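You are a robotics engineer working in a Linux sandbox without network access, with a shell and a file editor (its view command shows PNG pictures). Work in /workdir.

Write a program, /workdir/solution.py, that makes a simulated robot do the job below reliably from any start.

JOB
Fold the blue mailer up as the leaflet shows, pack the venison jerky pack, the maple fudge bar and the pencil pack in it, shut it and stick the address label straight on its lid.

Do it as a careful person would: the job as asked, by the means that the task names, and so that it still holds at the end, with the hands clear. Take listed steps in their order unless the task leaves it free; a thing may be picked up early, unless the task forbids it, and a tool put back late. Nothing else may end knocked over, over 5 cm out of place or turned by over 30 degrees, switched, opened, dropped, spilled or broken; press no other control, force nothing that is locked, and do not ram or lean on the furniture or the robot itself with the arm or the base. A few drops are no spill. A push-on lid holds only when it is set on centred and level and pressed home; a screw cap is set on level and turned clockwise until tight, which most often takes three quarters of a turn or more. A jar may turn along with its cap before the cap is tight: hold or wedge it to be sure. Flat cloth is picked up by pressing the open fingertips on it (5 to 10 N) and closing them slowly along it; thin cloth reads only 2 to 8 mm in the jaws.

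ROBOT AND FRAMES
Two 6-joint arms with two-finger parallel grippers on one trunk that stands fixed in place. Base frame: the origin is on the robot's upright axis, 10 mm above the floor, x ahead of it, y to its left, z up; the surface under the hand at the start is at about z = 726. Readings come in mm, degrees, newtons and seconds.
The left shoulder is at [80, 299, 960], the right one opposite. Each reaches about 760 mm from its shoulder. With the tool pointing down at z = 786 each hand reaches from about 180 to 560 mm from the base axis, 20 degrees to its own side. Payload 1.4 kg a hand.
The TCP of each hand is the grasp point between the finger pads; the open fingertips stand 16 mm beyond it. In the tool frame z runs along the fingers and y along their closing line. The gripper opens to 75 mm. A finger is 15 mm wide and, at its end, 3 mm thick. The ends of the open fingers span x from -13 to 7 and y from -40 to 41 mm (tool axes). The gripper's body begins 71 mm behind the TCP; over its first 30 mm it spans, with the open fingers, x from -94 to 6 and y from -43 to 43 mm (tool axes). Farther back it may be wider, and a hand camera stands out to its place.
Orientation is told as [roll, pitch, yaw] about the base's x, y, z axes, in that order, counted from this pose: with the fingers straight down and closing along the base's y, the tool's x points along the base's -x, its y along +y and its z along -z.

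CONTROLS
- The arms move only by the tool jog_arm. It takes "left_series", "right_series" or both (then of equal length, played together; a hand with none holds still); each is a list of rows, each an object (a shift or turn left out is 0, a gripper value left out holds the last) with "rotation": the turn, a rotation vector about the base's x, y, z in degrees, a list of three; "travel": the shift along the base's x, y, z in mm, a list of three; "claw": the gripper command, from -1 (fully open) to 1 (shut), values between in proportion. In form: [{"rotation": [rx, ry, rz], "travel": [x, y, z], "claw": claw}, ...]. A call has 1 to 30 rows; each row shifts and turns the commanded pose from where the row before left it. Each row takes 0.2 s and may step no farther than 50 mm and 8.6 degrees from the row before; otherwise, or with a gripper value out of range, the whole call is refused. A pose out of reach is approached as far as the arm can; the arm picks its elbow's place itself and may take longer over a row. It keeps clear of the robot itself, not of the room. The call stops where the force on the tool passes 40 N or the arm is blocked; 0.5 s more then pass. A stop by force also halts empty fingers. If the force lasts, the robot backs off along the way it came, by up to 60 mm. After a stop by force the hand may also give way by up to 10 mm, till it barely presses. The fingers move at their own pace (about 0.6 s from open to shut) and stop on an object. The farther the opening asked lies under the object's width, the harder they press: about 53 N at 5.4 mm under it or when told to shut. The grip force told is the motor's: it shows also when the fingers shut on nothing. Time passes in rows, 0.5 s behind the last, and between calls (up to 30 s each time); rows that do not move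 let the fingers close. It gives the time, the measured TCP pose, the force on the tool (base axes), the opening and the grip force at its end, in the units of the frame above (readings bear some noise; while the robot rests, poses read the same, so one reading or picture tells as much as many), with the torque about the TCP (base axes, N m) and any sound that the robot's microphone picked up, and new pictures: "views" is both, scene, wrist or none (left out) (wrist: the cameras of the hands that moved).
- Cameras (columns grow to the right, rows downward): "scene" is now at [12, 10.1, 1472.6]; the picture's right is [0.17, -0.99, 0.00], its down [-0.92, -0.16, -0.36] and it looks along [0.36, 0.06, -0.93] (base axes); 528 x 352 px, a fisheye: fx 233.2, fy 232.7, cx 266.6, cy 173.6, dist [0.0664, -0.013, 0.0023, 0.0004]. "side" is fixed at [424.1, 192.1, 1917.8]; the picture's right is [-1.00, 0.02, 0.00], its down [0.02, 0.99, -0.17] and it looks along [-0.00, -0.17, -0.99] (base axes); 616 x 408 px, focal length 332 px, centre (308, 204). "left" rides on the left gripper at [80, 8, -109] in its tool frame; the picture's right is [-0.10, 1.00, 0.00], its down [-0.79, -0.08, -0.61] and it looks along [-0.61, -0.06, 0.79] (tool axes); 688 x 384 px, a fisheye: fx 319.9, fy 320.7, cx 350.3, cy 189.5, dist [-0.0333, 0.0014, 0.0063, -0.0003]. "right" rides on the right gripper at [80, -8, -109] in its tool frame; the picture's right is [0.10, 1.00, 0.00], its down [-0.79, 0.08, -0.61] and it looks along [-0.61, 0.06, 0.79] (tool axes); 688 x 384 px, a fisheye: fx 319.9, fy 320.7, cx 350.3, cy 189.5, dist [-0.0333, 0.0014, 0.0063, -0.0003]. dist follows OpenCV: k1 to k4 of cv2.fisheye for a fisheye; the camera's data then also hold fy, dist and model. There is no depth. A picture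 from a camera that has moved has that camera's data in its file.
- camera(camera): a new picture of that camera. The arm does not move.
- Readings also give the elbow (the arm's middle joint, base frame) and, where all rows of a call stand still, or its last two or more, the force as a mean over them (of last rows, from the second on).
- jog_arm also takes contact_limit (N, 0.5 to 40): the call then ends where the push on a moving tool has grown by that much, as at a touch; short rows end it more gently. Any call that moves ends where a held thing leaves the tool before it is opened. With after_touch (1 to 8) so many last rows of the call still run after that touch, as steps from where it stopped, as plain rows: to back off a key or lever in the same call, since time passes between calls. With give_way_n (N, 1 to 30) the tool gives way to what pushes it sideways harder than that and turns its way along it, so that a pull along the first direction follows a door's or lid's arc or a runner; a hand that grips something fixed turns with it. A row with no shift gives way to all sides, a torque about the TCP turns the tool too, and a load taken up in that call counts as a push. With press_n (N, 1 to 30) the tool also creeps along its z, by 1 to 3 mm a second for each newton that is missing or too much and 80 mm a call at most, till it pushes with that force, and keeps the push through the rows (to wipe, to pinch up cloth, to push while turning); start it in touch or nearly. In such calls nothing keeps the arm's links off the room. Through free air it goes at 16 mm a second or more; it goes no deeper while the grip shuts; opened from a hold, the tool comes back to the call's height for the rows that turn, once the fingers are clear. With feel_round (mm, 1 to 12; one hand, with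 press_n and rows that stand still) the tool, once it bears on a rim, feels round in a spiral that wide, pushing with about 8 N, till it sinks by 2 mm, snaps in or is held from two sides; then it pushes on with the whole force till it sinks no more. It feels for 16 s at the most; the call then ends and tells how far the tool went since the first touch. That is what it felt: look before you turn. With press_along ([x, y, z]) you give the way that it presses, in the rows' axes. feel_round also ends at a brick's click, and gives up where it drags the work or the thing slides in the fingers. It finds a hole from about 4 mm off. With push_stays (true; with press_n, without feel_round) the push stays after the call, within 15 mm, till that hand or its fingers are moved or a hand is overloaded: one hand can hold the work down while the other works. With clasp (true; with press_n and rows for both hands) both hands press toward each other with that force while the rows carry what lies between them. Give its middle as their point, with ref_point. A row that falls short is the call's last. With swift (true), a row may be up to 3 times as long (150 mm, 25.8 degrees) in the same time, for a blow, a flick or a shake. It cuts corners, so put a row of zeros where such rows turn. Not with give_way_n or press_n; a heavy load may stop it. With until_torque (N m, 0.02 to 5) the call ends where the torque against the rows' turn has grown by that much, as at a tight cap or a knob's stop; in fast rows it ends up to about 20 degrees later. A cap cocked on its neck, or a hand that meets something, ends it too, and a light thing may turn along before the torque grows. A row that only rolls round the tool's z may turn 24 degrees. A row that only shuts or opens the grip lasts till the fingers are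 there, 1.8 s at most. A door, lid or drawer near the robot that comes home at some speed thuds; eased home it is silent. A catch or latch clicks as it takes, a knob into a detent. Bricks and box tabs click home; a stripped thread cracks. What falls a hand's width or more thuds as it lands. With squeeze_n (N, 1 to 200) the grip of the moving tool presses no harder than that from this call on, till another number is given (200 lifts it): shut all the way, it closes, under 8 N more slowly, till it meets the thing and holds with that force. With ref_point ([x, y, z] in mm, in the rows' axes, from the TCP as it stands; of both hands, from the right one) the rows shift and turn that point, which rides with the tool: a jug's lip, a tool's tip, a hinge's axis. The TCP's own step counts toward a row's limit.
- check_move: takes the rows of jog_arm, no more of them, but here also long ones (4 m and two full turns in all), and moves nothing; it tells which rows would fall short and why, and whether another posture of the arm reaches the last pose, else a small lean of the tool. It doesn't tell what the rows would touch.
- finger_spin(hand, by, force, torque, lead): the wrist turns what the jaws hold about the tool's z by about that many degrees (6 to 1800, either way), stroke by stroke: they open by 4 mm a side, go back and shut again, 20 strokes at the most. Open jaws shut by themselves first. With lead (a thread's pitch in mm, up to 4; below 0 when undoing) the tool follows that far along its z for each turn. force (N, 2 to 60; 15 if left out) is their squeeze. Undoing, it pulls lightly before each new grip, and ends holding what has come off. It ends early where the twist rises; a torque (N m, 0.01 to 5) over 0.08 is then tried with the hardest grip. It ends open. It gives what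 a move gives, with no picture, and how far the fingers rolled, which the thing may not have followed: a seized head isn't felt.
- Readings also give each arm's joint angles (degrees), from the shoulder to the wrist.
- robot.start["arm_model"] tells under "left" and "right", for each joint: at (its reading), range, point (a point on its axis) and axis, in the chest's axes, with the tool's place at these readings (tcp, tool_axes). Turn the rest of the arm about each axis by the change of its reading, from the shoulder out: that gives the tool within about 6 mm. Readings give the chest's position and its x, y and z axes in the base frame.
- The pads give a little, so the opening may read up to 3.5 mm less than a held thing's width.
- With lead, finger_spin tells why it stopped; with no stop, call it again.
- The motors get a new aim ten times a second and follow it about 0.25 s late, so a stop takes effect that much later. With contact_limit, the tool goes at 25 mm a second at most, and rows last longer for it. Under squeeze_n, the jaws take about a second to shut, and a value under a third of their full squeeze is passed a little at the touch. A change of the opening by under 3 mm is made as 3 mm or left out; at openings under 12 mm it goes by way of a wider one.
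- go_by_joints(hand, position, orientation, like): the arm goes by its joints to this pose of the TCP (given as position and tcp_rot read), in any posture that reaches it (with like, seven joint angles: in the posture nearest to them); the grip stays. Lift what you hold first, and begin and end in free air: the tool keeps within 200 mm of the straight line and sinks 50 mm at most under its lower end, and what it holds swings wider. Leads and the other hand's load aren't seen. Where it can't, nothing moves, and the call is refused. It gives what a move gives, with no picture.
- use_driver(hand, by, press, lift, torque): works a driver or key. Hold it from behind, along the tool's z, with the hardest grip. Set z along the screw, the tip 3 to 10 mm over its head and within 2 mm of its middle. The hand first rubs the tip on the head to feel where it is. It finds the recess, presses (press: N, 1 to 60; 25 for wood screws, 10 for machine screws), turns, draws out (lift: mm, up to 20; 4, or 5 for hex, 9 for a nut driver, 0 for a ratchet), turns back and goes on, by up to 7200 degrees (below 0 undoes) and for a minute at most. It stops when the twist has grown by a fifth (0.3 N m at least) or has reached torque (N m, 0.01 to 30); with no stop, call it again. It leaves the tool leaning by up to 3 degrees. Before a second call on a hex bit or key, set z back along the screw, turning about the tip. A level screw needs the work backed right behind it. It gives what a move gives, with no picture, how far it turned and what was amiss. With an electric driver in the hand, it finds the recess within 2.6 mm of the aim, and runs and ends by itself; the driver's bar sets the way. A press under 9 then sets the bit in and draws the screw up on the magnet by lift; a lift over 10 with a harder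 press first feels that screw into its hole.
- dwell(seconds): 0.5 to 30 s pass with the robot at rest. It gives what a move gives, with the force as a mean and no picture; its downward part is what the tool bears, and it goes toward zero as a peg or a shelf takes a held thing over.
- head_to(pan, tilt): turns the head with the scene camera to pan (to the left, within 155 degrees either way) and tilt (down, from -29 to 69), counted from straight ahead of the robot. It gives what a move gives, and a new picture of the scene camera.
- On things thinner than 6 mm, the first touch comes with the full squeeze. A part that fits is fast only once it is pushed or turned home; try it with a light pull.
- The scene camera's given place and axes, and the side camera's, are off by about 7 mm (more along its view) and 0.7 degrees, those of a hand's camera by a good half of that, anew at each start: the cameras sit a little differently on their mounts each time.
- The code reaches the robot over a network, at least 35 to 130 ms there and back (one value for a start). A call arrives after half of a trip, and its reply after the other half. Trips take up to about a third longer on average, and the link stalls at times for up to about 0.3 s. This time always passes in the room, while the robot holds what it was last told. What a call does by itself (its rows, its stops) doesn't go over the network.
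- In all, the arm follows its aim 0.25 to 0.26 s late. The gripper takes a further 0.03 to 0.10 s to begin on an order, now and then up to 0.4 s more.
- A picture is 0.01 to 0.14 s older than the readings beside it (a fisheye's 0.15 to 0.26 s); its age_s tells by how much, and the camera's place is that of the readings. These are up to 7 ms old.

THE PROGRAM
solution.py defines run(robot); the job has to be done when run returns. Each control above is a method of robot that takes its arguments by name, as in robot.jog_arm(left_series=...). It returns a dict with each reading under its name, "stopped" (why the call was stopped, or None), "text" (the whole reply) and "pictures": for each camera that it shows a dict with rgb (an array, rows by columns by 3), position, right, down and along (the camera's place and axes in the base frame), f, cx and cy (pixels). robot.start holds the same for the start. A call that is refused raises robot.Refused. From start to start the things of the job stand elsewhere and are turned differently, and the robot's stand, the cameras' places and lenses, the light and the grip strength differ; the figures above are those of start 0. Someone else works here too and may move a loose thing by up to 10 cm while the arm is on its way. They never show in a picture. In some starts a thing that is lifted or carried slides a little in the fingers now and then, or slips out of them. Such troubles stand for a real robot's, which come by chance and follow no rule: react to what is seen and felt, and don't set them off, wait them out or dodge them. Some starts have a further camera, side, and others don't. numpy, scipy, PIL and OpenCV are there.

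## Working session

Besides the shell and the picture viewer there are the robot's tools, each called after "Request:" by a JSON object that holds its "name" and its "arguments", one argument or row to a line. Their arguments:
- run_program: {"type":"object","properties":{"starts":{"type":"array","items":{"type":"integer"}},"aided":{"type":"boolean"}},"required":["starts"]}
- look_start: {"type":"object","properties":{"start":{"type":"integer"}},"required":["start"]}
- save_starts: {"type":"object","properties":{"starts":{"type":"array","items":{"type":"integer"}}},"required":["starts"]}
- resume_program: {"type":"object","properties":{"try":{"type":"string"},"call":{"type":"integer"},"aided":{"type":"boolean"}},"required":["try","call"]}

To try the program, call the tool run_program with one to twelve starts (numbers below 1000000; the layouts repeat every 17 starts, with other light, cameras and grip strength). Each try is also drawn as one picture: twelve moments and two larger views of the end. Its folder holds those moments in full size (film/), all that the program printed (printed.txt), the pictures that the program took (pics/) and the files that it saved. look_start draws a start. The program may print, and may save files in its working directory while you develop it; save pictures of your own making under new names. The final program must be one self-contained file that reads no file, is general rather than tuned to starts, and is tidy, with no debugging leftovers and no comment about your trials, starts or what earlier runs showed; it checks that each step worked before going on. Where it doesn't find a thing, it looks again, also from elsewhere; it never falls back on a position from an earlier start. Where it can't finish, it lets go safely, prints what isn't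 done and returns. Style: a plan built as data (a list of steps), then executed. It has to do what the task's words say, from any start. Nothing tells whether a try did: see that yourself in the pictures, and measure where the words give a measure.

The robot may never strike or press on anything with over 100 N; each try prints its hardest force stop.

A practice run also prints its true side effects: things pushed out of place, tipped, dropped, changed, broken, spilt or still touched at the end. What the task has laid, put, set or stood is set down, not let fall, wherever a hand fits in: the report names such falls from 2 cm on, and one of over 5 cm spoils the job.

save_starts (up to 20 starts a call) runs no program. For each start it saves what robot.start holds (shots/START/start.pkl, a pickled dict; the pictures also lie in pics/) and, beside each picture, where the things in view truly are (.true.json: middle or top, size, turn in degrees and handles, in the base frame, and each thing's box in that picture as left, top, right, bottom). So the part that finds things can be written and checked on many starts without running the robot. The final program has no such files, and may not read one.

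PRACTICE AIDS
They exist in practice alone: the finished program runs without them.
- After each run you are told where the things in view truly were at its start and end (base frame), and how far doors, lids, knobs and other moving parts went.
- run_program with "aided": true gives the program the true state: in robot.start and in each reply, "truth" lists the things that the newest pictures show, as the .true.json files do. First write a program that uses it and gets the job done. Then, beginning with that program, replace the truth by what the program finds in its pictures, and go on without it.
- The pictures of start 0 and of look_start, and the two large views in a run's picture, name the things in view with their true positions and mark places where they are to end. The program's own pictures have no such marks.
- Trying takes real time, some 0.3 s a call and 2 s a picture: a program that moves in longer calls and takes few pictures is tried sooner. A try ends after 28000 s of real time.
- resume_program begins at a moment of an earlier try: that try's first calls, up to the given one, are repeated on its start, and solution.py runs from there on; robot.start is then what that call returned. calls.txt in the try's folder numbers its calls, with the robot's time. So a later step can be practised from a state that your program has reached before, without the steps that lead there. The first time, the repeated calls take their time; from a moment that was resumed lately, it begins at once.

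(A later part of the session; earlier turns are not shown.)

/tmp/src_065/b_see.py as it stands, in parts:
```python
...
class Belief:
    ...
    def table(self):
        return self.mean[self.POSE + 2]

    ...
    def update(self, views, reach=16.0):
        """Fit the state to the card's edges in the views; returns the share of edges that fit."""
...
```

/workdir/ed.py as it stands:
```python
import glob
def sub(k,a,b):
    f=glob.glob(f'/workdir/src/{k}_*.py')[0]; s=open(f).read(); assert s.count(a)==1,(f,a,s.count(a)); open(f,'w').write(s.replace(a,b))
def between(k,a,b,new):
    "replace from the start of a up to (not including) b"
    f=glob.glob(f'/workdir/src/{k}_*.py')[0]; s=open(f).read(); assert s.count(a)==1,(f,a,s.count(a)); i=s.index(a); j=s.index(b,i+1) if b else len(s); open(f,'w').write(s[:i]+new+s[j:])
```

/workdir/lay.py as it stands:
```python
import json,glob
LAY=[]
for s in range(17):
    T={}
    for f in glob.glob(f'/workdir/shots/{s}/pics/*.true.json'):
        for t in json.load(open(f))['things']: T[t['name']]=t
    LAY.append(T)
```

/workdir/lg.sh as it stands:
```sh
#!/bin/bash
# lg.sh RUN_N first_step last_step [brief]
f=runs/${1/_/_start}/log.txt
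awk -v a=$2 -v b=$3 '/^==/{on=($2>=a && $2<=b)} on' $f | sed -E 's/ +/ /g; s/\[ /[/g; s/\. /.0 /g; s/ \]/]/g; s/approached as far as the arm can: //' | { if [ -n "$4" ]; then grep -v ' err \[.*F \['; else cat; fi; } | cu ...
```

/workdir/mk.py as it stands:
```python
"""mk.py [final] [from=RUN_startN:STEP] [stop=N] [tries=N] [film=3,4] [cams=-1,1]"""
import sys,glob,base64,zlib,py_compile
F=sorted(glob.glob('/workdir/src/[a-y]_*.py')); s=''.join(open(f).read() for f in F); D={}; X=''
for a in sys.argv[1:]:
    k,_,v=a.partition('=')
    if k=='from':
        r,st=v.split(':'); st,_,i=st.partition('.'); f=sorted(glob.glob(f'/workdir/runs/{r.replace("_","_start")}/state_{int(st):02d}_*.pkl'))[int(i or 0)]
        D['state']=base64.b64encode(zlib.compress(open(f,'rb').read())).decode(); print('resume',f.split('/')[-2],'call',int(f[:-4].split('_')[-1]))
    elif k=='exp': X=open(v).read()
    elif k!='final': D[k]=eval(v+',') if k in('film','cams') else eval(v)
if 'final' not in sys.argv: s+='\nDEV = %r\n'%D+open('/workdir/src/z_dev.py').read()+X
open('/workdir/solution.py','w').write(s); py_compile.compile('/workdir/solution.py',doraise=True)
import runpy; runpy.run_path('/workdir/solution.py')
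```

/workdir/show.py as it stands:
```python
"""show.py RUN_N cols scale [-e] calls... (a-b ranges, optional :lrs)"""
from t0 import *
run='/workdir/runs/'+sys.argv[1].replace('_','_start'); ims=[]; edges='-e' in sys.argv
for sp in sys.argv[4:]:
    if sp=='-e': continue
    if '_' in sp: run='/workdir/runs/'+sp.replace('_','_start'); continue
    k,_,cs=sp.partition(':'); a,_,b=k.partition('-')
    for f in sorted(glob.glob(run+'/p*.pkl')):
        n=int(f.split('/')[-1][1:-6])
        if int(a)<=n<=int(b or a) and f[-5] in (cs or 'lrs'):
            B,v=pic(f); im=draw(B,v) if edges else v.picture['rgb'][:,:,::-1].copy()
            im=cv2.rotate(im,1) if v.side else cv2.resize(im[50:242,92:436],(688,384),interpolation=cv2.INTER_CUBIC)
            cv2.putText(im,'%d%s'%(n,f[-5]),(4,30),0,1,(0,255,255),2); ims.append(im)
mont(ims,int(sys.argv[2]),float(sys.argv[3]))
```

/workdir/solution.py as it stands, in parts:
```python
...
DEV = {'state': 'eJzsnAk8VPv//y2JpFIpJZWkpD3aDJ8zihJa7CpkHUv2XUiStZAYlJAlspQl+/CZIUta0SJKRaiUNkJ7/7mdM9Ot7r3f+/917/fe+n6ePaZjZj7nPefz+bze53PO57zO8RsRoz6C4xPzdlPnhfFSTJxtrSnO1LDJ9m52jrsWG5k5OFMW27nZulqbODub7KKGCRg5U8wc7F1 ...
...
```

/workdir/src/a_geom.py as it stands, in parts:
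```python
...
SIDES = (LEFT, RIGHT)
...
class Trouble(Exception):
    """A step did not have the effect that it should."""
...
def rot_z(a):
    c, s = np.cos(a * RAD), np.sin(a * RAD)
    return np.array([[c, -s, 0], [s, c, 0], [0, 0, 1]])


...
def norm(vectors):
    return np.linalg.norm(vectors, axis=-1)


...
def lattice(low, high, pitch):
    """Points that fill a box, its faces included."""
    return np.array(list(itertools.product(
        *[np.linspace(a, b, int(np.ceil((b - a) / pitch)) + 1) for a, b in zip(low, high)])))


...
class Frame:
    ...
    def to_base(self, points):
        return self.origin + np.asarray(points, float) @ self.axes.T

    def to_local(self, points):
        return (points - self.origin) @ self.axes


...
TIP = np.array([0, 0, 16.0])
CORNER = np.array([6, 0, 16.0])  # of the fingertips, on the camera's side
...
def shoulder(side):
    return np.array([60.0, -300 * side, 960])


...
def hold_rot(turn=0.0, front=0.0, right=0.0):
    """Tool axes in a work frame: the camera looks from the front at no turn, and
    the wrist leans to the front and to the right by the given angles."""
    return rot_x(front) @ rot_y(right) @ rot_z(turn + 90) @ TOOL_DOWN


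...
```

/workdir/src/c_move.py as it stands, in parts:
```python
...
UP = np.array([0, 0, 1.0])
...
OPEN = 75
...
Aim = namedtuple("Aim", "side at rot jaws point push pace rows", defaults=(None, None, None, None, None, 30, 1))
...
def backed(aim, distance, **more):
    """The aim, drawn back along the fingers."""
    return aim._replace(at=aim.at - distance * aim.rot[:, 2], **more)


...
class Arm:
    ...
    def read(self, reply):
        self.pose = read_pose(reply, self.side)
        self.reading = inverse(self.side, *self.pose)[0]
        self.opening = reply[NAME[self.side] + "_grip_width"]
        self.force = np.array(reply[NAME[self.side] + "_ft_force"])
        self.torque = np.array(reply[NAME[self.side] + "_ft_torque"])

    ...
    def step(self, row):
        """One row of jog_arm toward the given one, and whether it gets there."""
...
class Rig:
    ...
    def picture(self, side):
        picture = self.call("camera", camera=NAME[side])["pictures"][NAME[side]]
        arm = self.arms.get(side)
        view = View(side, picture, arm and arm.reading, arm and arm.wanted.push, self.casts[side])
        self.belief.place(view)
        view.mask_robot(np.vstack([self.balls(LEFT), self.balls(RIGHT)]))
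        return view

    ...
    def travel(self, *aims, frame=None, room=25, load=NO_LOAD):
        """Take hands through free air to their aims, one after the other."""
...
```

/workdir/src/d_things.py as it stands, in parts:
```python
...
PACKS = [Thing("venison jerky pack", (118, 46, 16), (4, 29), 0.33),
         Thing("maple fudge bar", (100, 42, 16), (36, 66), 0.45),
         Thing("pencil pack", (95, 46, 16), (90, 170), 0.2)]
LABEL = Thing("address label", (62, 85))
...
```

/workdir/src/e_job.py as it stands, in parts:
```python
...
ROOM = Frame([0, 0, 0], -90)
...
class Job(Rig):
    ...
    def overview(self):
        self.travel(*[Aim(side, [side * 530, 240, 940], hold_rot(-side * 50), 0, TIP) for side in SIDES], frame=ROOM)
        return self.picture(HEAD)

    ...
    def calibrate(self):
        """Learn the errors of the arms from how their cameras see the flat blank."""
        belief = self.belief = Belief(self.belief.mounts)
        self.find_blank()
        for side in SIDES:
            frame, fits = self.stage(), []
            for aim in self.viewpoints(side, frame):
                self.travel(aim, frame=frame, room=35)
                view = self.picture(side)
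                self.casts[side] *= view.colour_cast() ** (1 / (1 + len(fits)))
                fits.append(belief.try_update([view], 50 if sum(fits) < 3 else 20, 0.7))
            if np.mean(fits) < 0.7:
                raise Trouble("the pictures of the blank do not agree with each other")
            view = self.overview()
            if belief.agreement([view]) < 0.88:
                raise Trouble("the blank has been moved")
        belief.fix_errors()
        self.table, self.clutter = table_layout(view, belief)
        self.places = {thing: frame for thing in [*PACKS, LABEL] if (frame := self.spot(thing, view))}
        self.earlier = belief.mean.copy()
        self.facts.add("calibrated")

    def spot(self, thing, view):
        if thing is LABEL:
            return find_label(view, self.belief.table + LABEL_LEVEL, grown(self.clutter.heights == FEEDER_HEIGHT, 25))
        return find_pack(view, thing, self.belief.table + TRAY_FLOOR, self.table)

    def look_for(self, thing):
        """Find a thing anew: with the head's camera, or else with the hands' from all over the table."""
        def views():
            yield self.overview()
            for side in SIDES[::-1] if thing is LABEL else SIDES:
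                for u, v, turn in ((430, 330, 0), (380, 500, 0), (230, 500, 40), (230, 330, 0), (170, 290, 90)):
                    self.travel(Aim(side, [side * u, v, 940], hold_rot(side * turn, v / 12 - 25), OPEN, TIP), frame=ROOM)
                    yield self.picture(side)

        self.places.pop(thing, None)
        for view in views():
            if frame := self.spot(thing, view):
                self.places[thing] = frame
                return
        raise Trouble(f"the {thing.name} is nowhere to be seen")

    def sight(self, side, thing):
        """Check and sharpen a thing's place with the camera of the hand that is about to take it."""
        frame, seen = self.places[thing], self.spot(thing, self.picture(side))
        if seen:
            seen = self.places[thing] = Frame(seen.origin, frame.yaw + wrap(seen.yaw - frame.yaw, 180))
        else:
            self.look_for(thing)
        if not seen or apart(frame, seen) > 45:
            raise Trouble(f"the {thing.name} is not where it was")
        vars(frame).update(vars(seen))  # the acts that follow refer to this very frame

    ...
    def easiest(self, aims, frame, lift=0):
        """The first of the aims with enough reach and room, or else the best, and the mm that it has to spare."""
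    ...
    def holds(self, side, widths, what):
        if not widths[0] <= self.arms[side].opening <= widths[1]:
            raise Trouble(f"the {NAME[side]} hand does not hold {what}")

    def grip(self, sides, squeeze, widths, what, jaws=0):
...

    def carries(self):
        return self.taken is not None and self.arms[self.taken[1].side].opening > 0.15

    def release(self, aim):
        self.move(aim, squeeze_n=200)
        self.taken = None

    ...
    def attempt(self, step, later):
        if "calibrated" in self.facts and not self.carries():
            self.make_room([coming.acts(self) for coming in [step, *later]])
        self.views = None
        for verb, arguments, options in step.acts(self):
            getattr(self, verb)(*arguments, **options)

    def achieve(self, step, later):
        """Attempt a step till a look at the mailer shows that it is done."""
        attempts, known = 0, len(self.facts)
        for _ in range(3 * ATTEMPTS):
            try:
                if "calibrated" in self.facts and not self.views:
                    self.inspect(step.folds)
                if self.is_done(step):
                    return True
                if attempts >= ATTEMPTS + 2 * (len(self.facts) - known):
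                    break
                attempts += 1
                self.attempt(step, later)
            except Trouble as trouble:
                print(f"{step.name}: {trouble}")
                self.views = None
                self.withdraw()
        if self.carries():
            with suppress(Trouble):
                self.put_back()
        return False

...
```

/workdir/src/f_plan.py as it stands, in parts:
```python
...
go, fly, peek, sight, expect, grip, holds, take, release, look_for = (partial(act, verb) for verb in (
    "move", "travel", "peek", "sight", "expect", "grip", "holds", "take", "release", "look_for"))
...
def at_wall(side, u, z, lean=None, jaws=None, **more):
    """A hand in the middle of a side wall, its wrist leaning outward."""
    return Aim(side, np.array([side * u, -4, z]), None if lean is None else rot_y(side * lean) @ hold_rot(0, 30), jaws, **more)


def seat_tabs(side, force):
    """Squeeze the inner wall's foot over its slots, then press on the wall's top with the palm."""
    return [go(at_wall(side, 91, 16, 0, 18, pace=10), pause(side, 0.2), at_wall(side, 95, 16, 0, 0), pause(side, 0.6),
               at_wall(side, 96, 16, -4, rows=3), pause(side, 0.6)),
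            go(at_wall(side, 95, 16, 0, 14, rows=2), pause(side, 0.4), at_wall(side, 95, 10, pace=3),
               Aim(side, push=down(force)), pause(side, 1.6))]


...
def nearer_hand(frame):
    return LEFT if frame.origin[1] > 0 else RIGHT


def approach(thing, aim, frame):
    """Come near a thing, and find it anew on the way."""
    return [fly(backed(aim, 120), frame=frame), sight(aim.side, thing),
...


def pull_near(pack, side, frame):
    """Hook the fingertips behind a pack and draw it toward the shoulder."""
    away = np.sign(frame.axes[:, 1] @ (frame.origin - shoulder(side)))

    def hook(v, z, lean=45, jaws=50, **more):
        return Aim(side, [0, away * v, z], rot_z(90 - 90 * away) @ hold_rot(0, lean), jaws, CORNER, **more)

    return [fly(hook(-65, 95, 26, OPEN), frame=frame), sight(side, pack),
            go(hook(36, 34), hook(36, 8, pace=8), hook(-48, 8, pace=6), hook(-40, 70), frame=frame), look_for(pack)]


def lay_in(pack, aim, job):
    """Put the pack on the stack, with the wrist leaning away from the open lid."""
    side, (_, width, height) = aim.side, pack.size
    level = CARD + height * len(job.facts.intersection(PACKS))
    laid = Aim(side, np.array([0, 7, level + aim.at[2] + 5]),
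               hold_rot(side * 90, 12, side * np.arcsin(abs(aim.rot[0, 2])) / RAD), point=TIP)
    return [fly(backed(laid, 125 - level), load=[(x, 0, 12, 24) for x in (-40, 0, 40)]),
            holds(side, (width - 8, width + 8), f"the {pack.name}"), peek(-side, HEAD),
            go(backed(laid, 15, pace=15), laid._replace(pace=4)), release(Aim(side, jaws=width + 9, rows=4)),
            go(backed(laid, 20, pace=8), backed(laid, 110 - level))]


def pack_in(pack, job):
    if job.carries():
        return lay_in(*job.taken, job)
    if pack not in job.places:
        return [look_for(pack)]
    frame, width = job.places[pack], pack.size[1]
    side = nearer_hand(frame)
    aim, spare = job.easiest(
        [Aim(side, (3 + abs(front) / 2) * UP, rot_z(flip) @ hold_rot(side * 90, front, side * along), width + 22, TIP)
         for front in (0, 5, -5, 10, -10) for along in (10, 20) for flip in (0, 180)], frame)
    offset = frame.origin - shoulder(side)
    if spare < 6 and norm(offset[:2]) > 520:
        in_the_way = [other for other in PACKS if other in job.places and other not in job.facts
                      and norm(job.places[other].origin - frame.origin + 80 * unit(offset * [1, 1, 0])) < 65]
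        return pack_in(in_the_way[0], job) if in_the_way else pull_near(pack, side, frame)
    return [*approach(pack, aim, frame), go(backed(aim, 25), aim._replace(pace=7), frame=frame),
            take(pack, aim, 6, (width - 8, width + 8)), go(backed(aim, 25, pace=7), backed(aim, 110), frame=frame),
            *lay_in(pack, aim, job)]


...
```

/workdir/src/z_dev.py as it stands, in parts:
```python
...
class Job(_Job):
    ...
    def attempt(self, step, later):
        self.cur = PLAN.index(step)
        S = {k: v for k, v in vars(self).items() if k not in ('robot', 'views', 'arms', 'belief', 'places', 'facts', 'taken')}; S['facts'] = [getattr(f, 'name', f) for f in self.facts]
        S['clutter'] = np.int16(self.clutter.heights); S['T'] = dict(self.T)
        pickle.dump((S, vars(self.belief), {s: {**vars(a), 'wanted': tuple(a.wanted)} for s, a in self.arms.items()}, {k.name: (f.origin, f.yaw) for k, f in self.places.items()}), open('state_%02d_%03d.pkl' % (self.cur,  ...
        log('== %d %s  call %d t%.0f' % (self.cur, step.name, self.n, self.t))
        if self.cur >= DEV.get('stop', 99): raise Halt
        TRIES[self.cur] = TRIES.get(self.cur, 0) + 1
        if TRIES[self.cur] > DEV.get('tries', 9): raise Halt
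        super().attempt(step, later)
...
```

```bash
cd /workdir; ./lg.sh 067_4 12 13 | grep -v -E '\[-?2[67][0-9]\.[0-9] -[23]' | head -64 | cut -c1-130
```

```text
== 12 click the right wall's two tabs home call 335 t497
 spare 29 lying 118
 337 peek [380.3 -17.0 740.0 -93.4] err [-0.7 -0.0 -2.0 -0.4] rwt 90/69 riw 90/110 fit 0.93
 338 t504 r [87.6 -2.9 14.6] err [-0.4 1.1 -1.4] F [1.4 -1.4 1.5] g 40.0
 339 blue[385, -13, 744] y-94 t1 riw=106 rwt=75
 339 t507 r [89.2 -2.0 15.0] err [-6.8 2.0 -1.0] F [2.2 -1.5 3.6] g 8.4
 340 blue[385, -16, 743] y-94 t0 riw=92 rwt=88 heard click, click
 340 t511 r [90.9 -5.8 5.8] err [-4.1 -1.8 -4.2] F [1.0 1.7 25.8] g 14.5
 341 blue[386, -17, 743] y-94 t0 rwt=93 riw=86
 341 t513 r [92.1 -1.8 109.3] err [-2.9 2.2 -0.7] F [-0.7 0.1 -2.0] g 30.4
 347 inspect 0.94 [384.2 -17.7 740.0 -93.4] err [-1.8 -0.7 -2.0 0.6] rwt 90/93 riw 90/86 fit 0.96
== 13 pack the venison jerky pack call 347 t520
 spare 100 lying 116
 350 spot venis s [-0.5 1.7 -4.6]
 356 inspect 0.93 [384.1 -17.5 740.0 -93.3] err [-1.9 -0.5 -2.0 0.7] rwt 90/93 riw 90/86 fit 0.96
== 13 pack the venison jerky pack call 356 t540
 spare 100 lying 116
 358 spot venis l [-2.2 3.5 0.0]
 359 mapl[549, 405, 753] y113 t0 veni[590, 421, 753] y113 t0
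 359 t550 l [0.5 38.5 68.4] err [0.5 -1.5 -1.6] F [0.5 2.2 -2.0] g 49.9
 362 spot venis s [6.3 5.5 -16.6]
 368 inspect 0.93 [383.6 -17.1 740.0 -93.4] err [-2.4 -0.1 -2.0 0.6] rwt 90/93 riw 90/86 fit 0.97
== 13 pack the venison jerky pack call 368 t568
 spare 85 lying 117
 370 spot venis l [-0.9 0.9 0.2]
 371 t573 l [9.8 9.5 65.3] err [-0.7 -0.8 -0.9] F [0.2 -2.0 0.8] g 67.9
 372 spot venis l [-1.1 -0.2 0.3]
 373 veni[591, 421, 753] y113 t0
 373 t575 l [2.4 0.6 17.1] err [2.4 0.6 9.1] F [1.0 7.3 16.3] g 67.9
 374 mapl[578, 418, 753] y112 t0 veni[620, 432, 753] y112 t0
 374 t580 l [-452.6 176.0 17.3] err [-2.4 -3.6 5.3] F [0.5 -1.0 8.7] g 0.0
 375 t581 l [-452.8 176.2 17.3] err [-2.5 -3.4 5.3] F [1.1 -0.8 8.9] g 0.0
!! pack the venison jerky pack: the left hand does not hold the venison jerky pack
 376 t584 l [-429.8 577.1 846.0] err [-1.7 0.5 -0.2] F [0.8 1.6 -2.0] g 0.0
 382 inspect 0.93 [383.7 -17.6 740.0 -93.3] err [-2.3 -0.6 -2.0 0.7] rwt 90/93 riw 90/86 fit 0.94
== 13 pack the venison jerky pack call 382 t591
 spare 85 lying 116
 384 spot venis l [-0.9 2.2 0.5]
 385 t596 l [11.1 7.5 66.9] err [0.6 -2.8 0.7] F [2.0 6.5 0.1] g 67.6
 386 spot venis l [0.9 1.8 0.4]
 387 mapl[579, 418, 753] y112 t0 veni[621, 432, 753] y112 t0
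 387 t598 l [3.9 0.3 20.3] err [3.9 0.3 12.3] F [1.1 6.5 16.6] g 67.6
 388 penc[503, 389, 753] y109 t0 mapl[608, 430, 753] y112 t0 veni[650, 445, 753] y112 t0
 388 t603 l [-467.8 205.9 20.2] err [-3.2 -3.0 8.2] F [0.8 -1.6 10.6] g 0.0
 389 trea[578, 417, 746] y111 t0 mapl[609, 430, 753] y112 t0
 389 t604 l [-468.0 206.2 20.2] err [-3.3 -2.7 8.2] F [0.9 -2.0 11.1] g 0.0
!! pack the venison jerky pack: the left hand does not hold the venison jerky pack
 390 mapl[605, 435, 753] y112 t0
 390 t607 l [-483.1 571.2 804.5] err [-0.5 -0.4 -0.6] F [-2.1 7.6 -1.0] g 0.0
 396 inspect 0.93 [384.1 -17.1 740.0 -93.6] err [-1.9 -0.1 -2.0 0.4] rwt 90/93 riw 90/86 fit 0.96
== 13 pack the venison jerky pack call 396 t613
halt
```

```bash
cd /workdir; cat > /tmp/p.py <<'EOF'
from ed import *
sub('f','at_wall(side, 95, 10, pace=3)','at_wall(side, 95, 9, pace=3)')
between('f','def pull_near','def lay_in','''def slide(pack, distance, job):
    """Press on a pack with the fingertips and slide it sideways."""
    frame = job.places[pack]
    aim, _ = job.easiest([Aim(nearer_hand(frame), (pack.size[2] - 4) * UP, rot_z(flip) @ hold_rot(0, lean), 40, CORNER)
                          for lean in (10, 25, 35, 45) for flip in (0, 180)], frame)
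    slid = aim._replace(at=aim.at + [0, distance, 0])
    return [fly(backed(aim, 60), frame=frame),
            go(aim._replace(pace=8), slid._replace(pace=6), backed(slid, 70), frame=frame), look_for(pack)]


''')
between('f','    offset = frame.origin - shoulder(side)','    return [*approach(pack','''    toward = frame.to_local(shoulder(side))[:2]
    far = spare < 6 and norm(toward) > 520
    for other in [other for other in PACKS if other != pack and other in job.places and other not in job.facts]:
        half = np.divide(other.size, 2)
        u, v, _ = frame.to_local(job.places[other].to_base(lattice(-half, half, 8))).T
        if (crowding := v[(abs(u) < 18) & (abs(v) < width / 2 + 15)]).size:
            return slide(pack, -30 * np.sign(crowding.mean()), job)
        if far and np.any((abs(u) < 60) & (abs(v - 65 * np.sign(toward[1])) < 45)):
            return pack_in(other, job)
    if far:
        return slide(pack, 85 * np.sign(toward[1]), job)
''')
between('e','    def look_for','    def sight','''    def note_places(self, view):
        self.places.update({thing: frame for thing in [*PACKS, LABEL] if (frame := self.spot(thing, view))})

    def look_for(self, thing):
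        """Find a thing anew: with the head's camera, or else with the hands' from all over the table."""
        self.places.pop(thing, None)
        self.note_places(self.overview())
        for side in SIDES[::-1] if thing is LABEL else SIDES:
            for u, v, turn in ((430, 330, 0), (380, 500, 0), (230, 500, 40), (230, 330, 0), (170, 290, 90)):
                if thing not in self.places:
                    self.travel(Aim(side, [side * u, v, 940], hold_rot(side * turn, v / 12 - 25), OPEN, TIP), frame=ROOM)
                    self.note_places(self.picture(side))
        if thing not in self.places:
            raise Trouble(f"the {thing.name} is nowhere to be seen")

''')
sub('e','''        self.places = {thing: frame for thing in [*PACKS, LABEL] if (frame := self.spot(thing, view))}
''','''        self.note_places(view)
''')
sub('z',"TRIES[self.cur] > DEV.get('tries', 9)","TRIES[self.cur] > DEV.get('tries', 19) + 2 * ('pack' in step.name)")
EOF
PYTHONPATH=. python3 /tmp/p.py; sed -i "s/| cut -c1-230/| grep -v -E '\\\\[-?2[67][0-9]\\\\.[0-9] -[23][0-9.]* 1[89]' | cut -c1-160/" lg.sh; python3 mk.py; python3 fake.py 4 15;  python3 mk.py from=065_4:10.1 at=12 clicks=2 tries=3 film=16,17,18,20 cams=-1,1
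```

```text
4 calls 269 pics 115 sim 743 cpu 10  1:(368,10,-91) 13:(0,0,PULL) 16:(458,-8,-90)
15 calls 267 pics 115 sim 732 cpu 9  1:(380,-26,-92) 15:(0,0,PULL) 16:(458,-22,-90)
resume 065_start4 call 335
```

Request:
{"name": "resume_program", "arguments": {
  "try": "065_start4",
  "call": 335,
  "aided": true
}}

```text
start 4: the program ran to its end; ended at 607 s after 66 calls; force stops 0; side effects: none; picture: runs/068_start4/film.png
truly, at the start (base frame, mm): blue mailer middle [418.0, 33.0, 743.0], turned -85.0 degrees; venison jerky pack middle [652.0, 446.0, 753.0], turned 113.0 degrees; blue mailer inside top [422.0, 34.0, 744.0], turned -85.0 degrees; maple fudge bar middle [577.0, 417.0, 753.0], turned 111.0 degrees; pencil pack middle [502.0, 389.0, 753.0], turned 109.0 degrees; address label middle [393.0, -334.0, 816.0], turned -126.0 degrees; blue mailer right front ear middle [334.0, -96.0, 743.0], turned to -0.0 degrees (shut 90.0, open 0.0); blue mailer front wall middle [323.0, 25.0, 743.0], turned to -0.0 degrees (shut 90.0, open 0.0); blue mailer right outer wall middle [429.0, -101.0, 743.0], turned to -0.0 degrees (shut 90.0, open 0.0); blue mailer right wall top middle [432.0, -141.0, 743.0], turned to 0.0 degrees (shut 90.0, open 0.0); blue mailer left front ear middle [314.0, 146.0, 743.0], turned to -0.0 degrees (shut 90.0, open 0.0); blue mailer right inner wall middle [435.0, -180.0, 743.0], turned to 0.0 degrees (shut 90.0, open 0.0); blue mailer right back ear middle [522.0, -80.0, 743.0], turned to 0.0 degrees (shut 90.0, open 0.0); blue mailer left outer wall middle [407.0, 168.0, 743.0], turned to -0.0 degrees (shut 90.0, open 0.0); blue mailer back wall middle [513.0, 41.0, 743.0], turned to -0.0 degrees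 (shut 90.0, open 0.0); blue mailer left wall top middle [403.0, 207.0, 743.0], turned to 0.0 degrees (shut 90.0, open 0.0)
truly, at the end (base frame, mm): blue mailer middle [385.0, -19.0, 743.0], turned -95.0 degrees; venison jerky pack middle [652.0, 446.0, 753.0], turned 113.0 degrees; blue mailer inside top [389.0, -19.0, 744.0], turned -95.0 degrees; maple fudge bar middle [579.0, 417.0, 753.0], turned 110.0 degrees; pencil pack middle [502.0, 389.0, 753.0], turned 109.0 degrees; address label middle [393.0, -334.0, 816.0], turned -126.0 degrees; label feeder middle [425.0, -358.0, 779.0], turned -126.0 degrees; blue mailer right lid wing middle [438.0, -138.0, 873.0], turned to -0.2 degrees (shut 90.0, open 0.0); blue mailer left lid wing middle [457.0, 90.0, 873.0], turned to -1.4 degrees (shut 90.0, open 0.0); blue mailer right wall top middle [378.0, -114.0, 816.0], turned to 92.4 degrees (shut 90.0, open 0.0); blue mailer left wall top middle [393.0, 76.0, 816.0], turned to 91.3 degrees (shut 90.0, open 0.0); blue mailer left front ear middle [360.0, 78.0, 778.0], turned to 89.5 degrees (shut 90.0, open 0.0); blue mailer right outer wall middle [378.0, -117.0, 779.0], turned to 89.6 degrees (shut 90.0, open 0.0); blue mailer left outer wall middle [393.0, 79.0, 779.0], turned to 89.6 degrees (shut 90.0, open 0.0); blue mailer right front ear middle [345.0, -111.0, 778.0], turned to 89.5 degrees (shut 90.0, open 0.0); blue mailer right inner wall middle [378.0, -110.0, 779.0], turned to 87.0 degrees (shut 90.0, open 0.0)
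truly, parts that move: blue mailer right front ear turns from 90 (shut) to 0 (open) degrees: -0 at the start, -0 to 89.8 on the way, 89.5 at the end; blue mailer front wall turns from 90 (shut) to 0 (open) degrees: -0 at the start, -0 to 89.2 on the way, 89.2 at the end; blue mailer right outer wall turns from 90 (shut) to 0 (open) degrees: -0 at the start, -0 to 90.3 on the way, 89.6 at the end; blue mailer right wall top turns from 90 (shut) to 0 (open) degrees: 0 at the start, 0 to 92.4 on the way, 92.4 at the end; blue mailer left front ear turns from 90 (shut) to 0 (open) degrees: -0 at the start, -0 to 89.5 on the way, 89.5 at the end; blue mailer right inner wall turns from 90 (shut) to 0 (open) degrees: 0 at the start, 0 to 109.5 on the way, 87 at the end; blue mailer right back ear turns from 90 (shut) to 0 (open) degrees: 0 at the start, 0 to 0 on the way, 0 at the end; blue mailer left outer wall turns from 90 (shut) to 0 (open) degrees: -0 at the start, -0 to 89.6 on the way, 89.6 at the end
pack the venison jerky pack: the left hand does not hold the maple fudge bar
pack the venison jerky pack: the left hand does not hold the maple fudge bar
pack the venison jerky pack: the left hand does not hold the maple fudge bar
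pack the venison jerky pack: the left hand does not hold the maple fudge bar
```

```bash
cd /workdir; ./lg.sh 068_4 13 13 | head -36 | cut -c1-130; grep -n -i "held\|squeeze" runs/068_start4/calls.txt | tail -5 | cut -c1-300
```

```text
== 13 pack the venison jerky pack call 347 t520
 spare 100 lying 114
 350 spot venis s [-0.5 1.7 -4.6]
 350 spot maple s [-1.0 2.2 -5.2]
 350 spot penci s [-0.6 0.8 -3.4]
 350 spot addre s [1.4 -1.3 -0.7]
 356 inspect 0.93 [383.1 -19.5 740.0 -94.0] err [-1.9 -0.5 -2.0 1.0] fit 0.91
== 13 pack the venison jerky pack call 356 t540
 spare 85 lying 114
 358 spot maple l [-1.6 1.5 -0.3]
 359 t545 l [11.5 11.4 63.9] err [1.1 1.1 -2.3] F [0.5 2.6 0.7] g 63.5
 360 spot maple l [-2.2 0.6 -0.3]
 361 t547 l [-0.1 -1.3 7.4] err [-0.1 -1.3 -0.6] F [1.9 5.2 1.0] g 63.5
 362 mapl[578, 417, 754] y110 t0
 362 t549 l [-451.5 163.0 10.0] err [-1.1 1.5 -2.0] F [0.9 -3.0 0.8] g 42.6
 363 t550 l [-451.5 163.0 10.0] err [-1.1 1.5 -2.0] F [1.2 -3.9 -0.7] g 42.6
 364 mapl[578, 417, 753] y110 t0
 364 t552 l [20.9 16.6 115.0] err [1.8 -2.3 0.3] F [-0.8 0.4 -2.1] g 63.8
!! pack the venison jerky pack: the left hand does not hold the maple fudge bar
 372 inspect 0.90 [383.1 -19.8 740.0 -94.0] err [-1.9 -0.8 -2.0 1.0] fit 0.90
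== 13 pack the venison jerky pack call 372 t566
 spare 86 lying 113
 374 spot maple l [0.1 2.2 0.1]
 375 t572 l [11.5 3.1 63.6] err [1.1 -2.0 -0.7] F [0.2 1.7 1.2] g 63.5
 376 spot maple l [-0.1 0.7 0.2]
 377 t574 l [-0.1 0.3 4.4] err [-0.1 0.3 -1.1] F [0.2 4.7 0.9] g 63.5
 378 mapl[579, 417, 753] y110 t0
 378 t576 l [-451.7 163.8 7.2] err [-0.3 -0.4 -2.3] F [-2.1 6.0 2.3] g 42.3
 379 t577 l [-451.7 163.8 7.2] err [-0.3 -0.4 -2.3] F [-0.7 6.5 2.1] g 42.3
 380 t579 l [21.0 8.0 113.2] err [1.9 -1.4 -0.2] F [-1.2 0.8 -2.3] g 64.1
!! pack the venison jerky pack: the left hand does not hold the maple fudge bar
 387 inspect 0.93 [383.1 -19.9 740.0 -93.9] err [-1.9 -0.9 -2.0 1.1] fit 0.91
== 13 pack the venison jerky pack call 387 t590
!! pack the venison jerky pack: the left hand does not hold the maple fudge bar
 394 inspect 0.92 [383.0 -19.7 740.0 -94.0] err [-2.0 -0.7 -2.0 1.0] fit 0.89
== 13 pack the venison jerky pack call 394 t599
```

```bash
cd /workdir; grep -h -o " g 0\.[0-9]" runs/06[1-8]_*/log.txt | sort | uniq -c; grep -E "^ +38[67]" runs/068_start4/log.txt | cut -c1-120; cat > /tmp/p.py <<'EOF'
from ed import *
sub('f','go(backed(aim, 25, pace=7), backed(aim, 110), frame=frame)','go(backed(aim, 25, jaws=0, pace=7), backed(aim, 110, jaws=0), frame=frame)')
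sub('f','''take(pack, aim, 6, (width - 8, width + 8)), go(''','''take(pack, aim, 6, (width - 8, width + 8)),
            go(''')
between('e','    def carries','    def release','')
sub('e','''<= widths[1]:
''','''<= widths[1]:
            self.taken = None
''')
sub('e','and not self.carries():','and not self.taken:')
sub('e','if self.carries():','if self.taken:')
s=open('/workdir/src/f_plan.py').read(); open('/workdir/src/f_plan.py','w').write(s.replace('job.carries()','job.taken'))
EOF
PYTHONPATH=. python3 /tmp/p.py; python3 mk.py from=068_4:13.1 tries=3 film=16,17,18,20 cams=-1,1
```

```text
    108  g 0.0
      3  g 0.9
   387 t590 l [-272.6  -30.7  190.8] err [-2.6 -0.7  0.8] F [ 0.3  3.6 -0.7] g 0.9
   387 t590 r [269.7 -28.  186.5] err [-0.3  2.  -3.5] F [-0.3 -2.1 -0.7] g 0.0
   387 inspect 0.93 [383.1 -19.9 740.  -93.9] err [-1.9 -0.9 -2.   1.1]  fit 0.91
resume 068_start4 call 356
```

Request:
{"name": "resume_program", "arguments": {
  "try": "068_start4",
  "call": 356,
  "aided": true
}}

```text
start 4: the program ran to its end; ended at 976 s after 309 calls; force stops 2, the hardest at 57 N; side effects: camp label is still touched; picture: runs/069_start4/film.png
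truly, at the start (base frame, mm): blue mailer middle [418.0, 33.0, 743.0], turned -85.0 degrees; venison jerky pack middle [652.0, 446.0, 753.0], turned 113.0 degrees; blue mailer inside top [422.0, 34.0, 744.0], turned -85.0 degrees; maple fudge bar middle [577.0, 417.0, 753.0], turned 111.0 degrees; pencil pack middle [502.0, 389.0, 753.0], turned 109.0 degrees; address label middle [393.0, -334.0, 816.0], turned -126.0 degrees; blue mailer right front ear middle [334.0, -96.0, 743.0], turned to -0.0 degrees (shut 90.0, open 0.0); blue mailer front wall middle [323.0, 25.0, 743.0], turned to -0.0 degrees (shut 90.0, open 0.0); blue mailer right outer wall middle [429.0, -101.0, 743.0], turned to -0.0 degrees (shut 90.0, open 0.0); blue mailer right wall top middle [432.0, -141.0, 743.0], turned to 0.0 degrees (shut 90.0, open 0.0); blue mailer left front ear middle [314.0, 146.0, 743.0], turned to -0.0 degrees (shut 90.0, open 0.0); blue mailer right inner wall middle [435.0, -180.0, 743.0], turned to 0.0 degrees (shut 90.0, open 0.0); blue mailer right back ear middle [522.0, -80.0, 743.0], turned to 0.0 degrees (shut 90.0, open 0.0); blue mailer left outer wall middle [407.0, 168.0, 743.0], turned to -0.0 degrees (shut 90.0, open 0.0); blue mailer back wall middle [513.0, 41.0, 743.0], turned to -0.0 degrees (shut 90.0, open 0.0); blue mailer left wall top middle [403.0, 207.0, 743.0], turned to 0.0 degrees (shut 90.0, open 0.0)
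truly, at the end (base frame, mm): blue mailer middle [489.0, 9.0, 743.0], turned -75.0 degrees; venison jerky pack middle [493.0, 11.0, 768.0], turned 104.0 degrees; maple fudge bar middle [495.0, 10.0, 752.0], turned 104.0 degrees; address label middle [399.0, -239.0, 895.0], turned 75.0 degrees; label feeder middle [425.0, -358.0, 779.0], turned -126.0 degrees; blue mailer left wall top middle [465.0, 101.0, 816.0], turned to 93.2 degrees (shut 90.0, open 0.0); blue mailer right wall top middle [513.0, -83.0, 816.0], turned to 91.5 degrees (shut 90.0, open 0.0); blue mailer left outer wall middle [464.0, 104.0, 779.0], turned to 89.6 degrees (shut 90.0, open 0.0); blue mailer left lid wing middle [468.0, 94.0, 786.0], turned to 89.2 degrees (shut 90.0, open 0.0); blue mailer left inner wall middle [466.0, 97.0, 779.0], turned to 86.3 degrees (shut 90.0, open 0.0); blue mailer right outer wall middle [513.0, -86.0, 779.0], turned to 89.6 degrees (shut 90.0, open 0.0); blue mailer right lid wing middle [512.0, -75.0, 786.0], turned to 89.2 degrees (shut 90.0, open 0.0); blue mailer right inner wall middle [512.0, -80.0, 780.0], turned to 87.9 degrees (shut 90.0, open 0.0); treat tray middle [577.0, 417.0, 746.0], turned 111.0 degrees; blue mailer front wall middle [431.0, -6.0, 779.0], turned to 89.3 degrees (shut 90.0, open 0.0); blue mailer tuck flap middle [434.0, -5.0, 778.0], turned to 88.3 degrees (shut 90.0, open 0.0)
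truly, parts that move: blue mailer right front ear turns from 90 (shut) to 0 (open) degrees: -0 at the start, -0 to 89.8 on the way, 89.5 at the end; blue mailer front wall turns from 90 (shut) to 0 (open) degrees: -0 at the start, -0 to 91.1 on the way, 89.3 at the end; blue mailer right outer wall turns from 90 (shut) to 0 (open) degrees: -0 at the start, -0 to 90.3 on the way, 89.6 at the end; blue mailer right wall top turns from 90 (shut) to 0 (open) degrees: 0 at the start, 0 to 92.5 on the way, 91.5 at the end; blue mailer left front ear turns from 90 (shut) to 0 (open) degrees: -0 at the start, -0 to 90 on the way, 89.5 at the end; blue mailer right inner wall turns from 90 (shut) to 0 (open) degrees: 0 at the start, 0 to 109.5 on the way, 87.9 at the end; blue mailer right back ear turns from 90 (shut) to 0 (open) degrees: 0 at the start, 0 to 89.5 on the way, 89.5 at the end; blue mailer left outer wall turns from 90 (shut) to 0 (open) degrees: -0 at the start, -0 to 90.3 on the way, 89.6 at the end
stick the address label on the lid: the right hand does not hold the address label
stick the address label on the lid: stopped in row 15 (right hand): the force on the tool passed its limit at 48 N (the readings are from after the stop); the commanded pose is now the measured one
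stick the address label on the lid: stopped in row 3 (right hand): the force on the tool passed its limit at 57 N (the readings are from after the stop); the commanded pose is now the measured one
stick the address label on the lid: the address label is nowhere to be seen
```

```bash
cd /workdir; ./lg.sh 069_4 13 15 b | grep -v "spare\|==" | cut -c1-110 | head -60; ./lg.sh 069_4 16 19 | cut -c1-120
```

```text
 358 spot maple l [-2.0 2.1 -0.2]
 360 spot maple l [-2.0 0.4 -0.2]
 362 mapl[579, 418, 755] y110 t0
 364 mapl[554, 428, 860] y110 t1
 365 mapl[386, -47, 1036] y58 t27
 366 mapl[368, 5, 874] y85 t2
 368 peek [384.4 -19.1 740.0 -94.5] err [-0.6 -0.1 -2.0 0.5] fit 0.96
 369 mapl[394, -20, 757] y85 t2
 370 mapl[394, -20, 752] y85 t0
 377 inspect 0.86 [383.3 -20.3 740.0 -94.1] err [-1.7 -1.3 -2.0 0.9] fit 0.94
 379 veni[584, 428, 753] y134 t0
 382 spot venis s [-0.5 1.5 6.8]
 382 spot maple s [0.8 1.1 0.2]
 382 spot penci s [-0.6 1.1 -3.4]
 382 spot addre s [1.3 -1.4 -0.5]
 388 inspect 0.86 [383.2 -19.6 740.0 -94.1] err [-1.8 -0.6 -2.0 0.9] fit 0.95
 390 spot venis l [-0.8 1.7 0.1]
 392 spot venis l [-0.0 -0.1 -0.2]
 394 veni[585, 429, 753] y134 t0
 396 veni[558, 454, 854] y134 t1
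 397 veni[373, 18, 871] y86 t12
 399 peek [384.2 -18.7 740.0 -94.5] err [-0.8 0.3 -2.0 0.5] fit 0.96
 400 veni[392, -18, 772] y85 t12
 401 veni[392, -18, 768] y85 t0
 408 inspect 0.85 [383.5 -20.0 740.0 -94.1] err [-1.5 -1.0 -2.0 0.9] fit 0.93
 410 spot penci l [-1.5 3.0 -0.2]
 412 spot penci l [-2.0 2.8 -0.2]
 416 penc[508, 372, 863] y109 t0
 417 penc[377, -2, 870] y-95 t12
 420 peek [384.1 -19.3 740.0 -94.5] err [-0.9 -0.3 -2.0 0.5] fit 0.96
 421 penc[391, -15, 787] y-95 t10 veni[392, -18, 768] y85 t1
 422 penc[393, -16, 784] y-95 t0 veni[392, -18, 768] y85 t0
 429 inspect 0.85 [383.1 -20.1 740.0 -94.1] err [-1.9 -1.1 -2.0 0.9] fit 0.91
== 16 lead the lid's wings into the box call 429 t669
 drag to [451.2 6.2 740.0] -89
 433 peek [384.3 -19.4 740.0 -94.4] err [-0.7 -0.4 -2.0 0.6] fit 0.85
 434 t682 l [-94.3 -5.8 49.6] err [0.7 -0.8 -2.4] F [-0.1 -0.1 2.6] g 33.9
 434 t682 r [96.7 -3.0 49.4] err [1.7 2.0 -2.6] F [-0.3 -0.0 2.5] g 33.9
 437 penc[393, -18, 784] y-95 t0 mapl[394, -22, 752] y85 t0 veni[392, -20, 768] y85 t0 blue[385, -21, 743] y-95 t0
 437 t684 l [-93.5 -8.0 49.0] err [0.8 -1.4 -3.0] F [-2.9 -3.5 0.4] g 8.7
 437 t684 r [97.1 -3.1 49.8] err [1.3 2.5 -2.2] F [1.0 -2.6 1.5] g 9.0
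 440 t685 l [-93.5 -8.0 49.0] err [0.8 -1.4 -3.0] F [-2.3 -2.9 0.5] g 8.7
 440 t685 r [97.1 -3.1 49.8] err [1.3 2.5 -2.2] F [0.7 -1.5 0.9] g 8.7
 443 penc[458, 9, 784] y-90 t0 mapl[460, 5, 752] y90 t0 veni[458, 7, 768] y90 t0 blue[451, 5, 743] y-90 t0
 443 t689 l [-124.9 51.4 95.8] err [0.3 -1.3 -1.2] F [0.6 0.2 -2.8] g 33.9
 443 t689 r [61.6 72.4 96.2] err [-2.5 2.9 -0.8] F [-2.1 3.9 -1.5] g 33.9
 453 inspect 0.84 [449.0 5.5 740.0 -89.8] err [-2.0 0.5 -2.0 0.2] fit 0.86
 spare 5 lying 159
 457 peek [450.0 4.6 740.0 -89.8] err [-1.0 -0.4 -2.0 0.2] fit 0.67
 458 t705 l [-133.0 62.6 139.6] err [2.0 0.2 -0.8] F [-0.3 2.1 1.2] g 33.9
 458 t705 r [133.7 61.8 137.4] err [-1.3 1.0 -3.0] F [-0.1 4.7 1.5] g 33.9
 461 penc[457, 9, 784] y-89 t0 mapl[459, 5, 752] y90 t0 veni[457, 6, 768] y90 t0 blue[451, 5, 743] y-89 t0 rlw=2
 461 t707 l [-133.7 61.6 137.0] err [1.3 -0.8 -3.5] F [-0.8 -5.1 -0.8] g 2.0
 461 t707 r [132.7 61.4 138.3] err [-2.3 0.6 -2.1] F [1.0 -3.1 1.0] g 2.0
 462 veni[457, 6, 768] y91 t0
 464 t708 l [-133.7 61.6 137.0] err [1.3 -0.8 -3.5] F [-0.5 -5.7 0.3] g 2.0
 464 t708 r [132.7 61.4 138.3] err [-2.3 0.6 -2.1] F [0.6 -3.5 0.5] g 2.0
 467 penc[458, 8, 785] y-90 t0 mapl[460, 3, 753] y90 t0 veni[458, 5, 769] y90 t0 blue[451, 4, 744] y-90 t0 llw=91 rlw=93
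 468 t716 l [-84.1 11.5 138.2] err [1.2 0.5 -2.3] F [-2.2 -3.6 -2.7] g 2.0
 468 t716 r [85.5 11.7 138.8] err [0.2 0.6 -1.7] F [2.2 -2.8 0.1] g 2.0
 471 penc[460, 9, 784] y-89 t0 mapl[462, 5, 752] y91 t0 veni[460, 7, 768] y91 t0 blue[454, 5, 743] y-89 t0
 471 t720 l [-85.8 -20.8 86.5] err [-0.5 0.8 -0.7] F [1.3 1.9 2.6] g 2.0
 471 t720 r [83.3 -19.2 86.6] err [-2.0 2.3 -0.6] F [-0.6 -0.5 4.2] g 2.0
 472 penc[460, 10, 784] y-89 t0
 474 l=44 tf=-2 rlw=88 bw=91
 474 t724 r [190.1 -26.5 163.7] err [0.1 3.5 -1.3] F [-0.1 -3.0 -0.2] g 12.2
 477 blue[454, 6, 743] y-89 t0
 477 t729 r [29.4 -42.5 182.6] err [-0.6 5.0 -1.1] F [-2.3 5.3 2.4] g 0.0
 480 blue[454, 5, 743] y-89 t0 tf=0 llw=88
 480 t733 l [-188.9 -30.0 163.5] err [1.1 0.0 -1.5] F [-1.0 -3.0 -0.1] g 12.2
 483 tf=3 l=88
 484 t741 r [27.5 -87.3 76.1] err [-2.5 6.2 -0.4] F [0.3 0.8 3.2] g 0.0
 487 l=69
 487 t744 r [27.4 -34.7 190.7] err [-2.6 2.8 -1.9] F [2.0 -5.2 -1.3] g 0.0
 497 inspect 0.94 [452.3 5.7 740.0 -88.6] err [-1.7 0.7 -2.0 0.4] fit 0.90
== 17 crease the tuck flap call 497 t750
 spare 41 lying 160
 501 peek [453.1 4.2 740.0 -88.9] err [-0.9 -0.8 -2.0 0.1] fit 0.98
 502 t759 l [-93.4 14.7 73.7] err [1.6 -0.3 -2.3] F [-1.4 0.7 26.1] g 0.0
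 505 tf=53 fw=91 l=86
 506 t768 r [28.3 -83.6 49.6] err [-1.7 7.2 4.6] F [2.3 -2.4 10.5] g 0.0
 509 tf=28 l=75
 509 t770 r [30.5 -148.1 67.2] err [0.5 1.9 -2.8] F [-2.1 2.1 -0.7] g 0.0
 512 t771 l [-120.0 14.7 124.3] err [-0.0 -0.3 -1.7] F [1.3 2.0 -1.7] g 0.0
 522 inspect 0.95 [452.6 5.6 740.0 -88.7] err [-1.4 0.6 -2.0 0.3] fit 0.95
== 18 tuck the flap in call 522 t783
 spare 45 lying 156
 526 peek [453.3 4.7 740.0 -89.1] err [-0.7 -0.3 -2.0 -0.1] fit 0.95
 527 lwt=94 liw=86
 527 t792 l [-92.4 14.4 73.4] err [2.6 -0.6 -2.6] F [-2.1 -1.5 25.2] g 0.0
 530 penc[462, 9, 784] y-88 t0 mapl[464, 4, 752] y92 t0 veni[462, 6, 768] y92 t0 blue[456, 4, 743] y-87 t0 tf=100 l=58
 531 t801 r [31.1 -56.5 70.9] err [1.1 -9.3 -5.5] F [3.1 -7.6 1.2] g 0.0
 534 penc[463, 9, 784] y-87 t0 mapl[465, 4, 752] y92 t0 blue[457, 4, 743] y-87 t0
 534 t802 r [29.5 -56.8 54.5] err [-0.5 -7.8 -5.5] F [2.2 -5.4 0.8] g 0.0
 537 penc[486, 13, 784] y-80 t0 mapl[489, 9, 752] y100 t0 veni[486, 10, 768] y100 t0 blue[482, 8, 743] y-79 t0 tf=65 l=6
 537 t807 l [-64.5 3.2 111.1] err [3.5 5.8 3.2] F [-0.4 5.2 5.7] g 0.0
 540 penc[492, 15, 784] y-77 t0 mapl[495, 11, 752] y103 t0 veni[493, 12, 768] y103 t0 blue[488, 10, 743] y-76 t0 l=69 tf
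 540 t810 l [-63.6 1.0 104.3] err [4.4 6.7 3.1] F [-0.6 0.3 1.8] g 0.0
 540 t810 r [68.1 -89.1 138.8] err [-1.9 0.9 -1.2] F [-2.6 2.5 -0.6] g 0.0
 543 veni[492, 12, 768] y103 t0 l=87 tf=39
 543 t815 l [-63.7 -5.0 77.9] err [4.3 6.0 0.4] F [0.5 2.9 16.1] g 0.0
 546 tf=46 l=69
 546 t817 l [-78.9 -10.7 134.5] err [1.1 0.3 0.0] F [0.9 0.1 -2.1] g 0.0
 548 penc[492, 15, 784] y-76 t0
 556 inspect 0.93 [487.5 10.4 740.0 -75.8] err [-0.5 0.4 -2.0 0.2] lwt 90/94 liw 90/86 fit 0.97
== 18 tuck the flap in call 556 t824
 spare 59 lying 184
 560 peek [487.0 9.6 740.0 -76.2] err [-1.0 -0.4 -2.0 -0.2] lwt 90/94 liw 90/86 fit 0.99
 561 t839 l [-93.4 15.5 73.8] err [1.6 0.5 -2.2] F [-1.1 1.4 25.9] g 0.0
 564 tf=114 l=53
 565 t847 r [30.0 -48.0 73.8] err [0.0 -0.8 -2.6] F [2.1 -5.7 -0.2] g 0.0
 568 l=58
 568 t849 r [28.2 -46.6 60.2] err [-1.8 2.4 0.2] F [-0.3 -1.2 3.9] g 0.0
 571 l=64
 571 t854 l [-66.7 -1.1 108.4] err [1.3 1.5 0.5] F [-1.9 2.2 3.4] g 0.0
 574 penc[492, 14, 784] y-76 t0 mapl[495, 10, 752] y104 t0 veni[493, 11, 768] y104 t0 blue[489, 9, 743] y-75 t0 l=69 tf=
 574 t856 l [-65.6 -4.5 102.0] err [2.4 1.3 0.7] F [0.7 4.4 2.4] g 0.0
 574 t856 r [69.8 -89.6 139.0] err [-0.2 0.4 -1.0] F [0.0 -0.8 -1.7] g 0.0
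 577 l=91 tf=88
 577 t862 l [-65.6 -9.9 73.2] err [2.4 1.1 -4.3] F [-0.4 0.6 13.2] g 0.0
 580 t863 l [-80.3 -11.2 132.3] err [-0.3 -0.2 -2.2] F [-1.7 -2.0 -1.0] g 0.0
 590 inspect 0.95 [488.1 8.2 740.0 -75.3] err [-0.9 -0.8 -2.0 -0.3] lwt 90/93 liw 90/86 fit 0.97
```

```bash
cd /workdir; ./lg.sh 069_4 20 20 | cut -c1-120 | head -32;  python3 show.py 069_4 3 0.62 592-609:r
```

```text
== 20 stick the address label on the lid call 590 t870
 spare 26 lying 187
 592 spot addre r [-5.2 -2.5 0.2]
 593 t880 r [37.4 -85.9 33.8] err [-2.8 -1.6 -1.8] F [-0.0 -0.6 1.4] g 40.0
 596 spot addre r [-3.6 -1.6 0.4]
 597 t884 r [-1.6 -21.6 13.2] err [-1.6 -0.6 0.2] F [-0.6 -0.2 -3.4] g 0.0
 600 t885 r [290.3 -197.0 87.2] err [-1.5 0.8 0.2] F [-1.0 0.8 -2.8] g 0.0
!! stick the address label on the lid: the right hand does not hold the address label
 603 t888 r [337.3 342.0 900.5] err [0.0 2.0 -0.6] F [-0.8 0.1 -2.6] g 0.0
 613 inspect 0.95 [488.2 9.0 740.0 -75.2] err [-0.8 0.0 -2.0 -0.2] lwt 90/93 liw 90/86 fit 0.97
== 20 stick the address label on the lid call 613 t897
 spare 27 lying 186
 615 spot addre r [-9.0 2.3 -0.0]
 616 t907 r [18.1 -89.7 42.7] err [-2.4 0.5 -3.1] F [1.2 0.0 1.8] g 40.0
 619 spot addre r [-4.3 0.9 0.0]
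 620 addr[398, -338, 828] y-126 t0 ['stopped in row 15 (right hand): the force on the tool passed its limit at 48 N (the
 620 t911 r [-5.7 -19.1 15.3] err [0.0 0.0 0.] F [8.6 -3.7 10.1] g 0.3
!! stick the address label on the lid: stopped in row 15 (right hand): the force on the tool passed its limit at 48 N (t
 623 addr[398, -338, 828] y-127 t0
 624 addr[399, -338, 829] y-126 t0 ['stopped in row 3 (right hand): the force on the tool passed its limit at 57 N (the 
 624 inspect 1.00 [488.2 9.0 740.0 -75.2] err [-0.8 0.0 -2.0 -0.2] lwt 90/93 liw 90/86 fit 0.97
!! stick the address label on the lid: stopped in row 3 (right hand): the force on the tool passed its limit at 57 N (th
 625 addr[400, -338, 829] y-126 t0
 626 addr[407, -125, 912] y72 t85
 630 addr[404, -229, 912] y72 t86
 631 addr[404, -229, 912] y72 t85
 632 inspect 0.95 [488.0 9.9 740.0 -75.1] err [-1.0 0.9 -2.0 -0.1] lwt 90/93 liw 90/86 fit 0.94
== 20 stick the address label on the lid call 632 t923
 spare 27 lying 185
 633 addr[267, -272, 867] y-113 t86
 634 addr[269, -273, 868] y-113 t83
 634 spot addre r None
```

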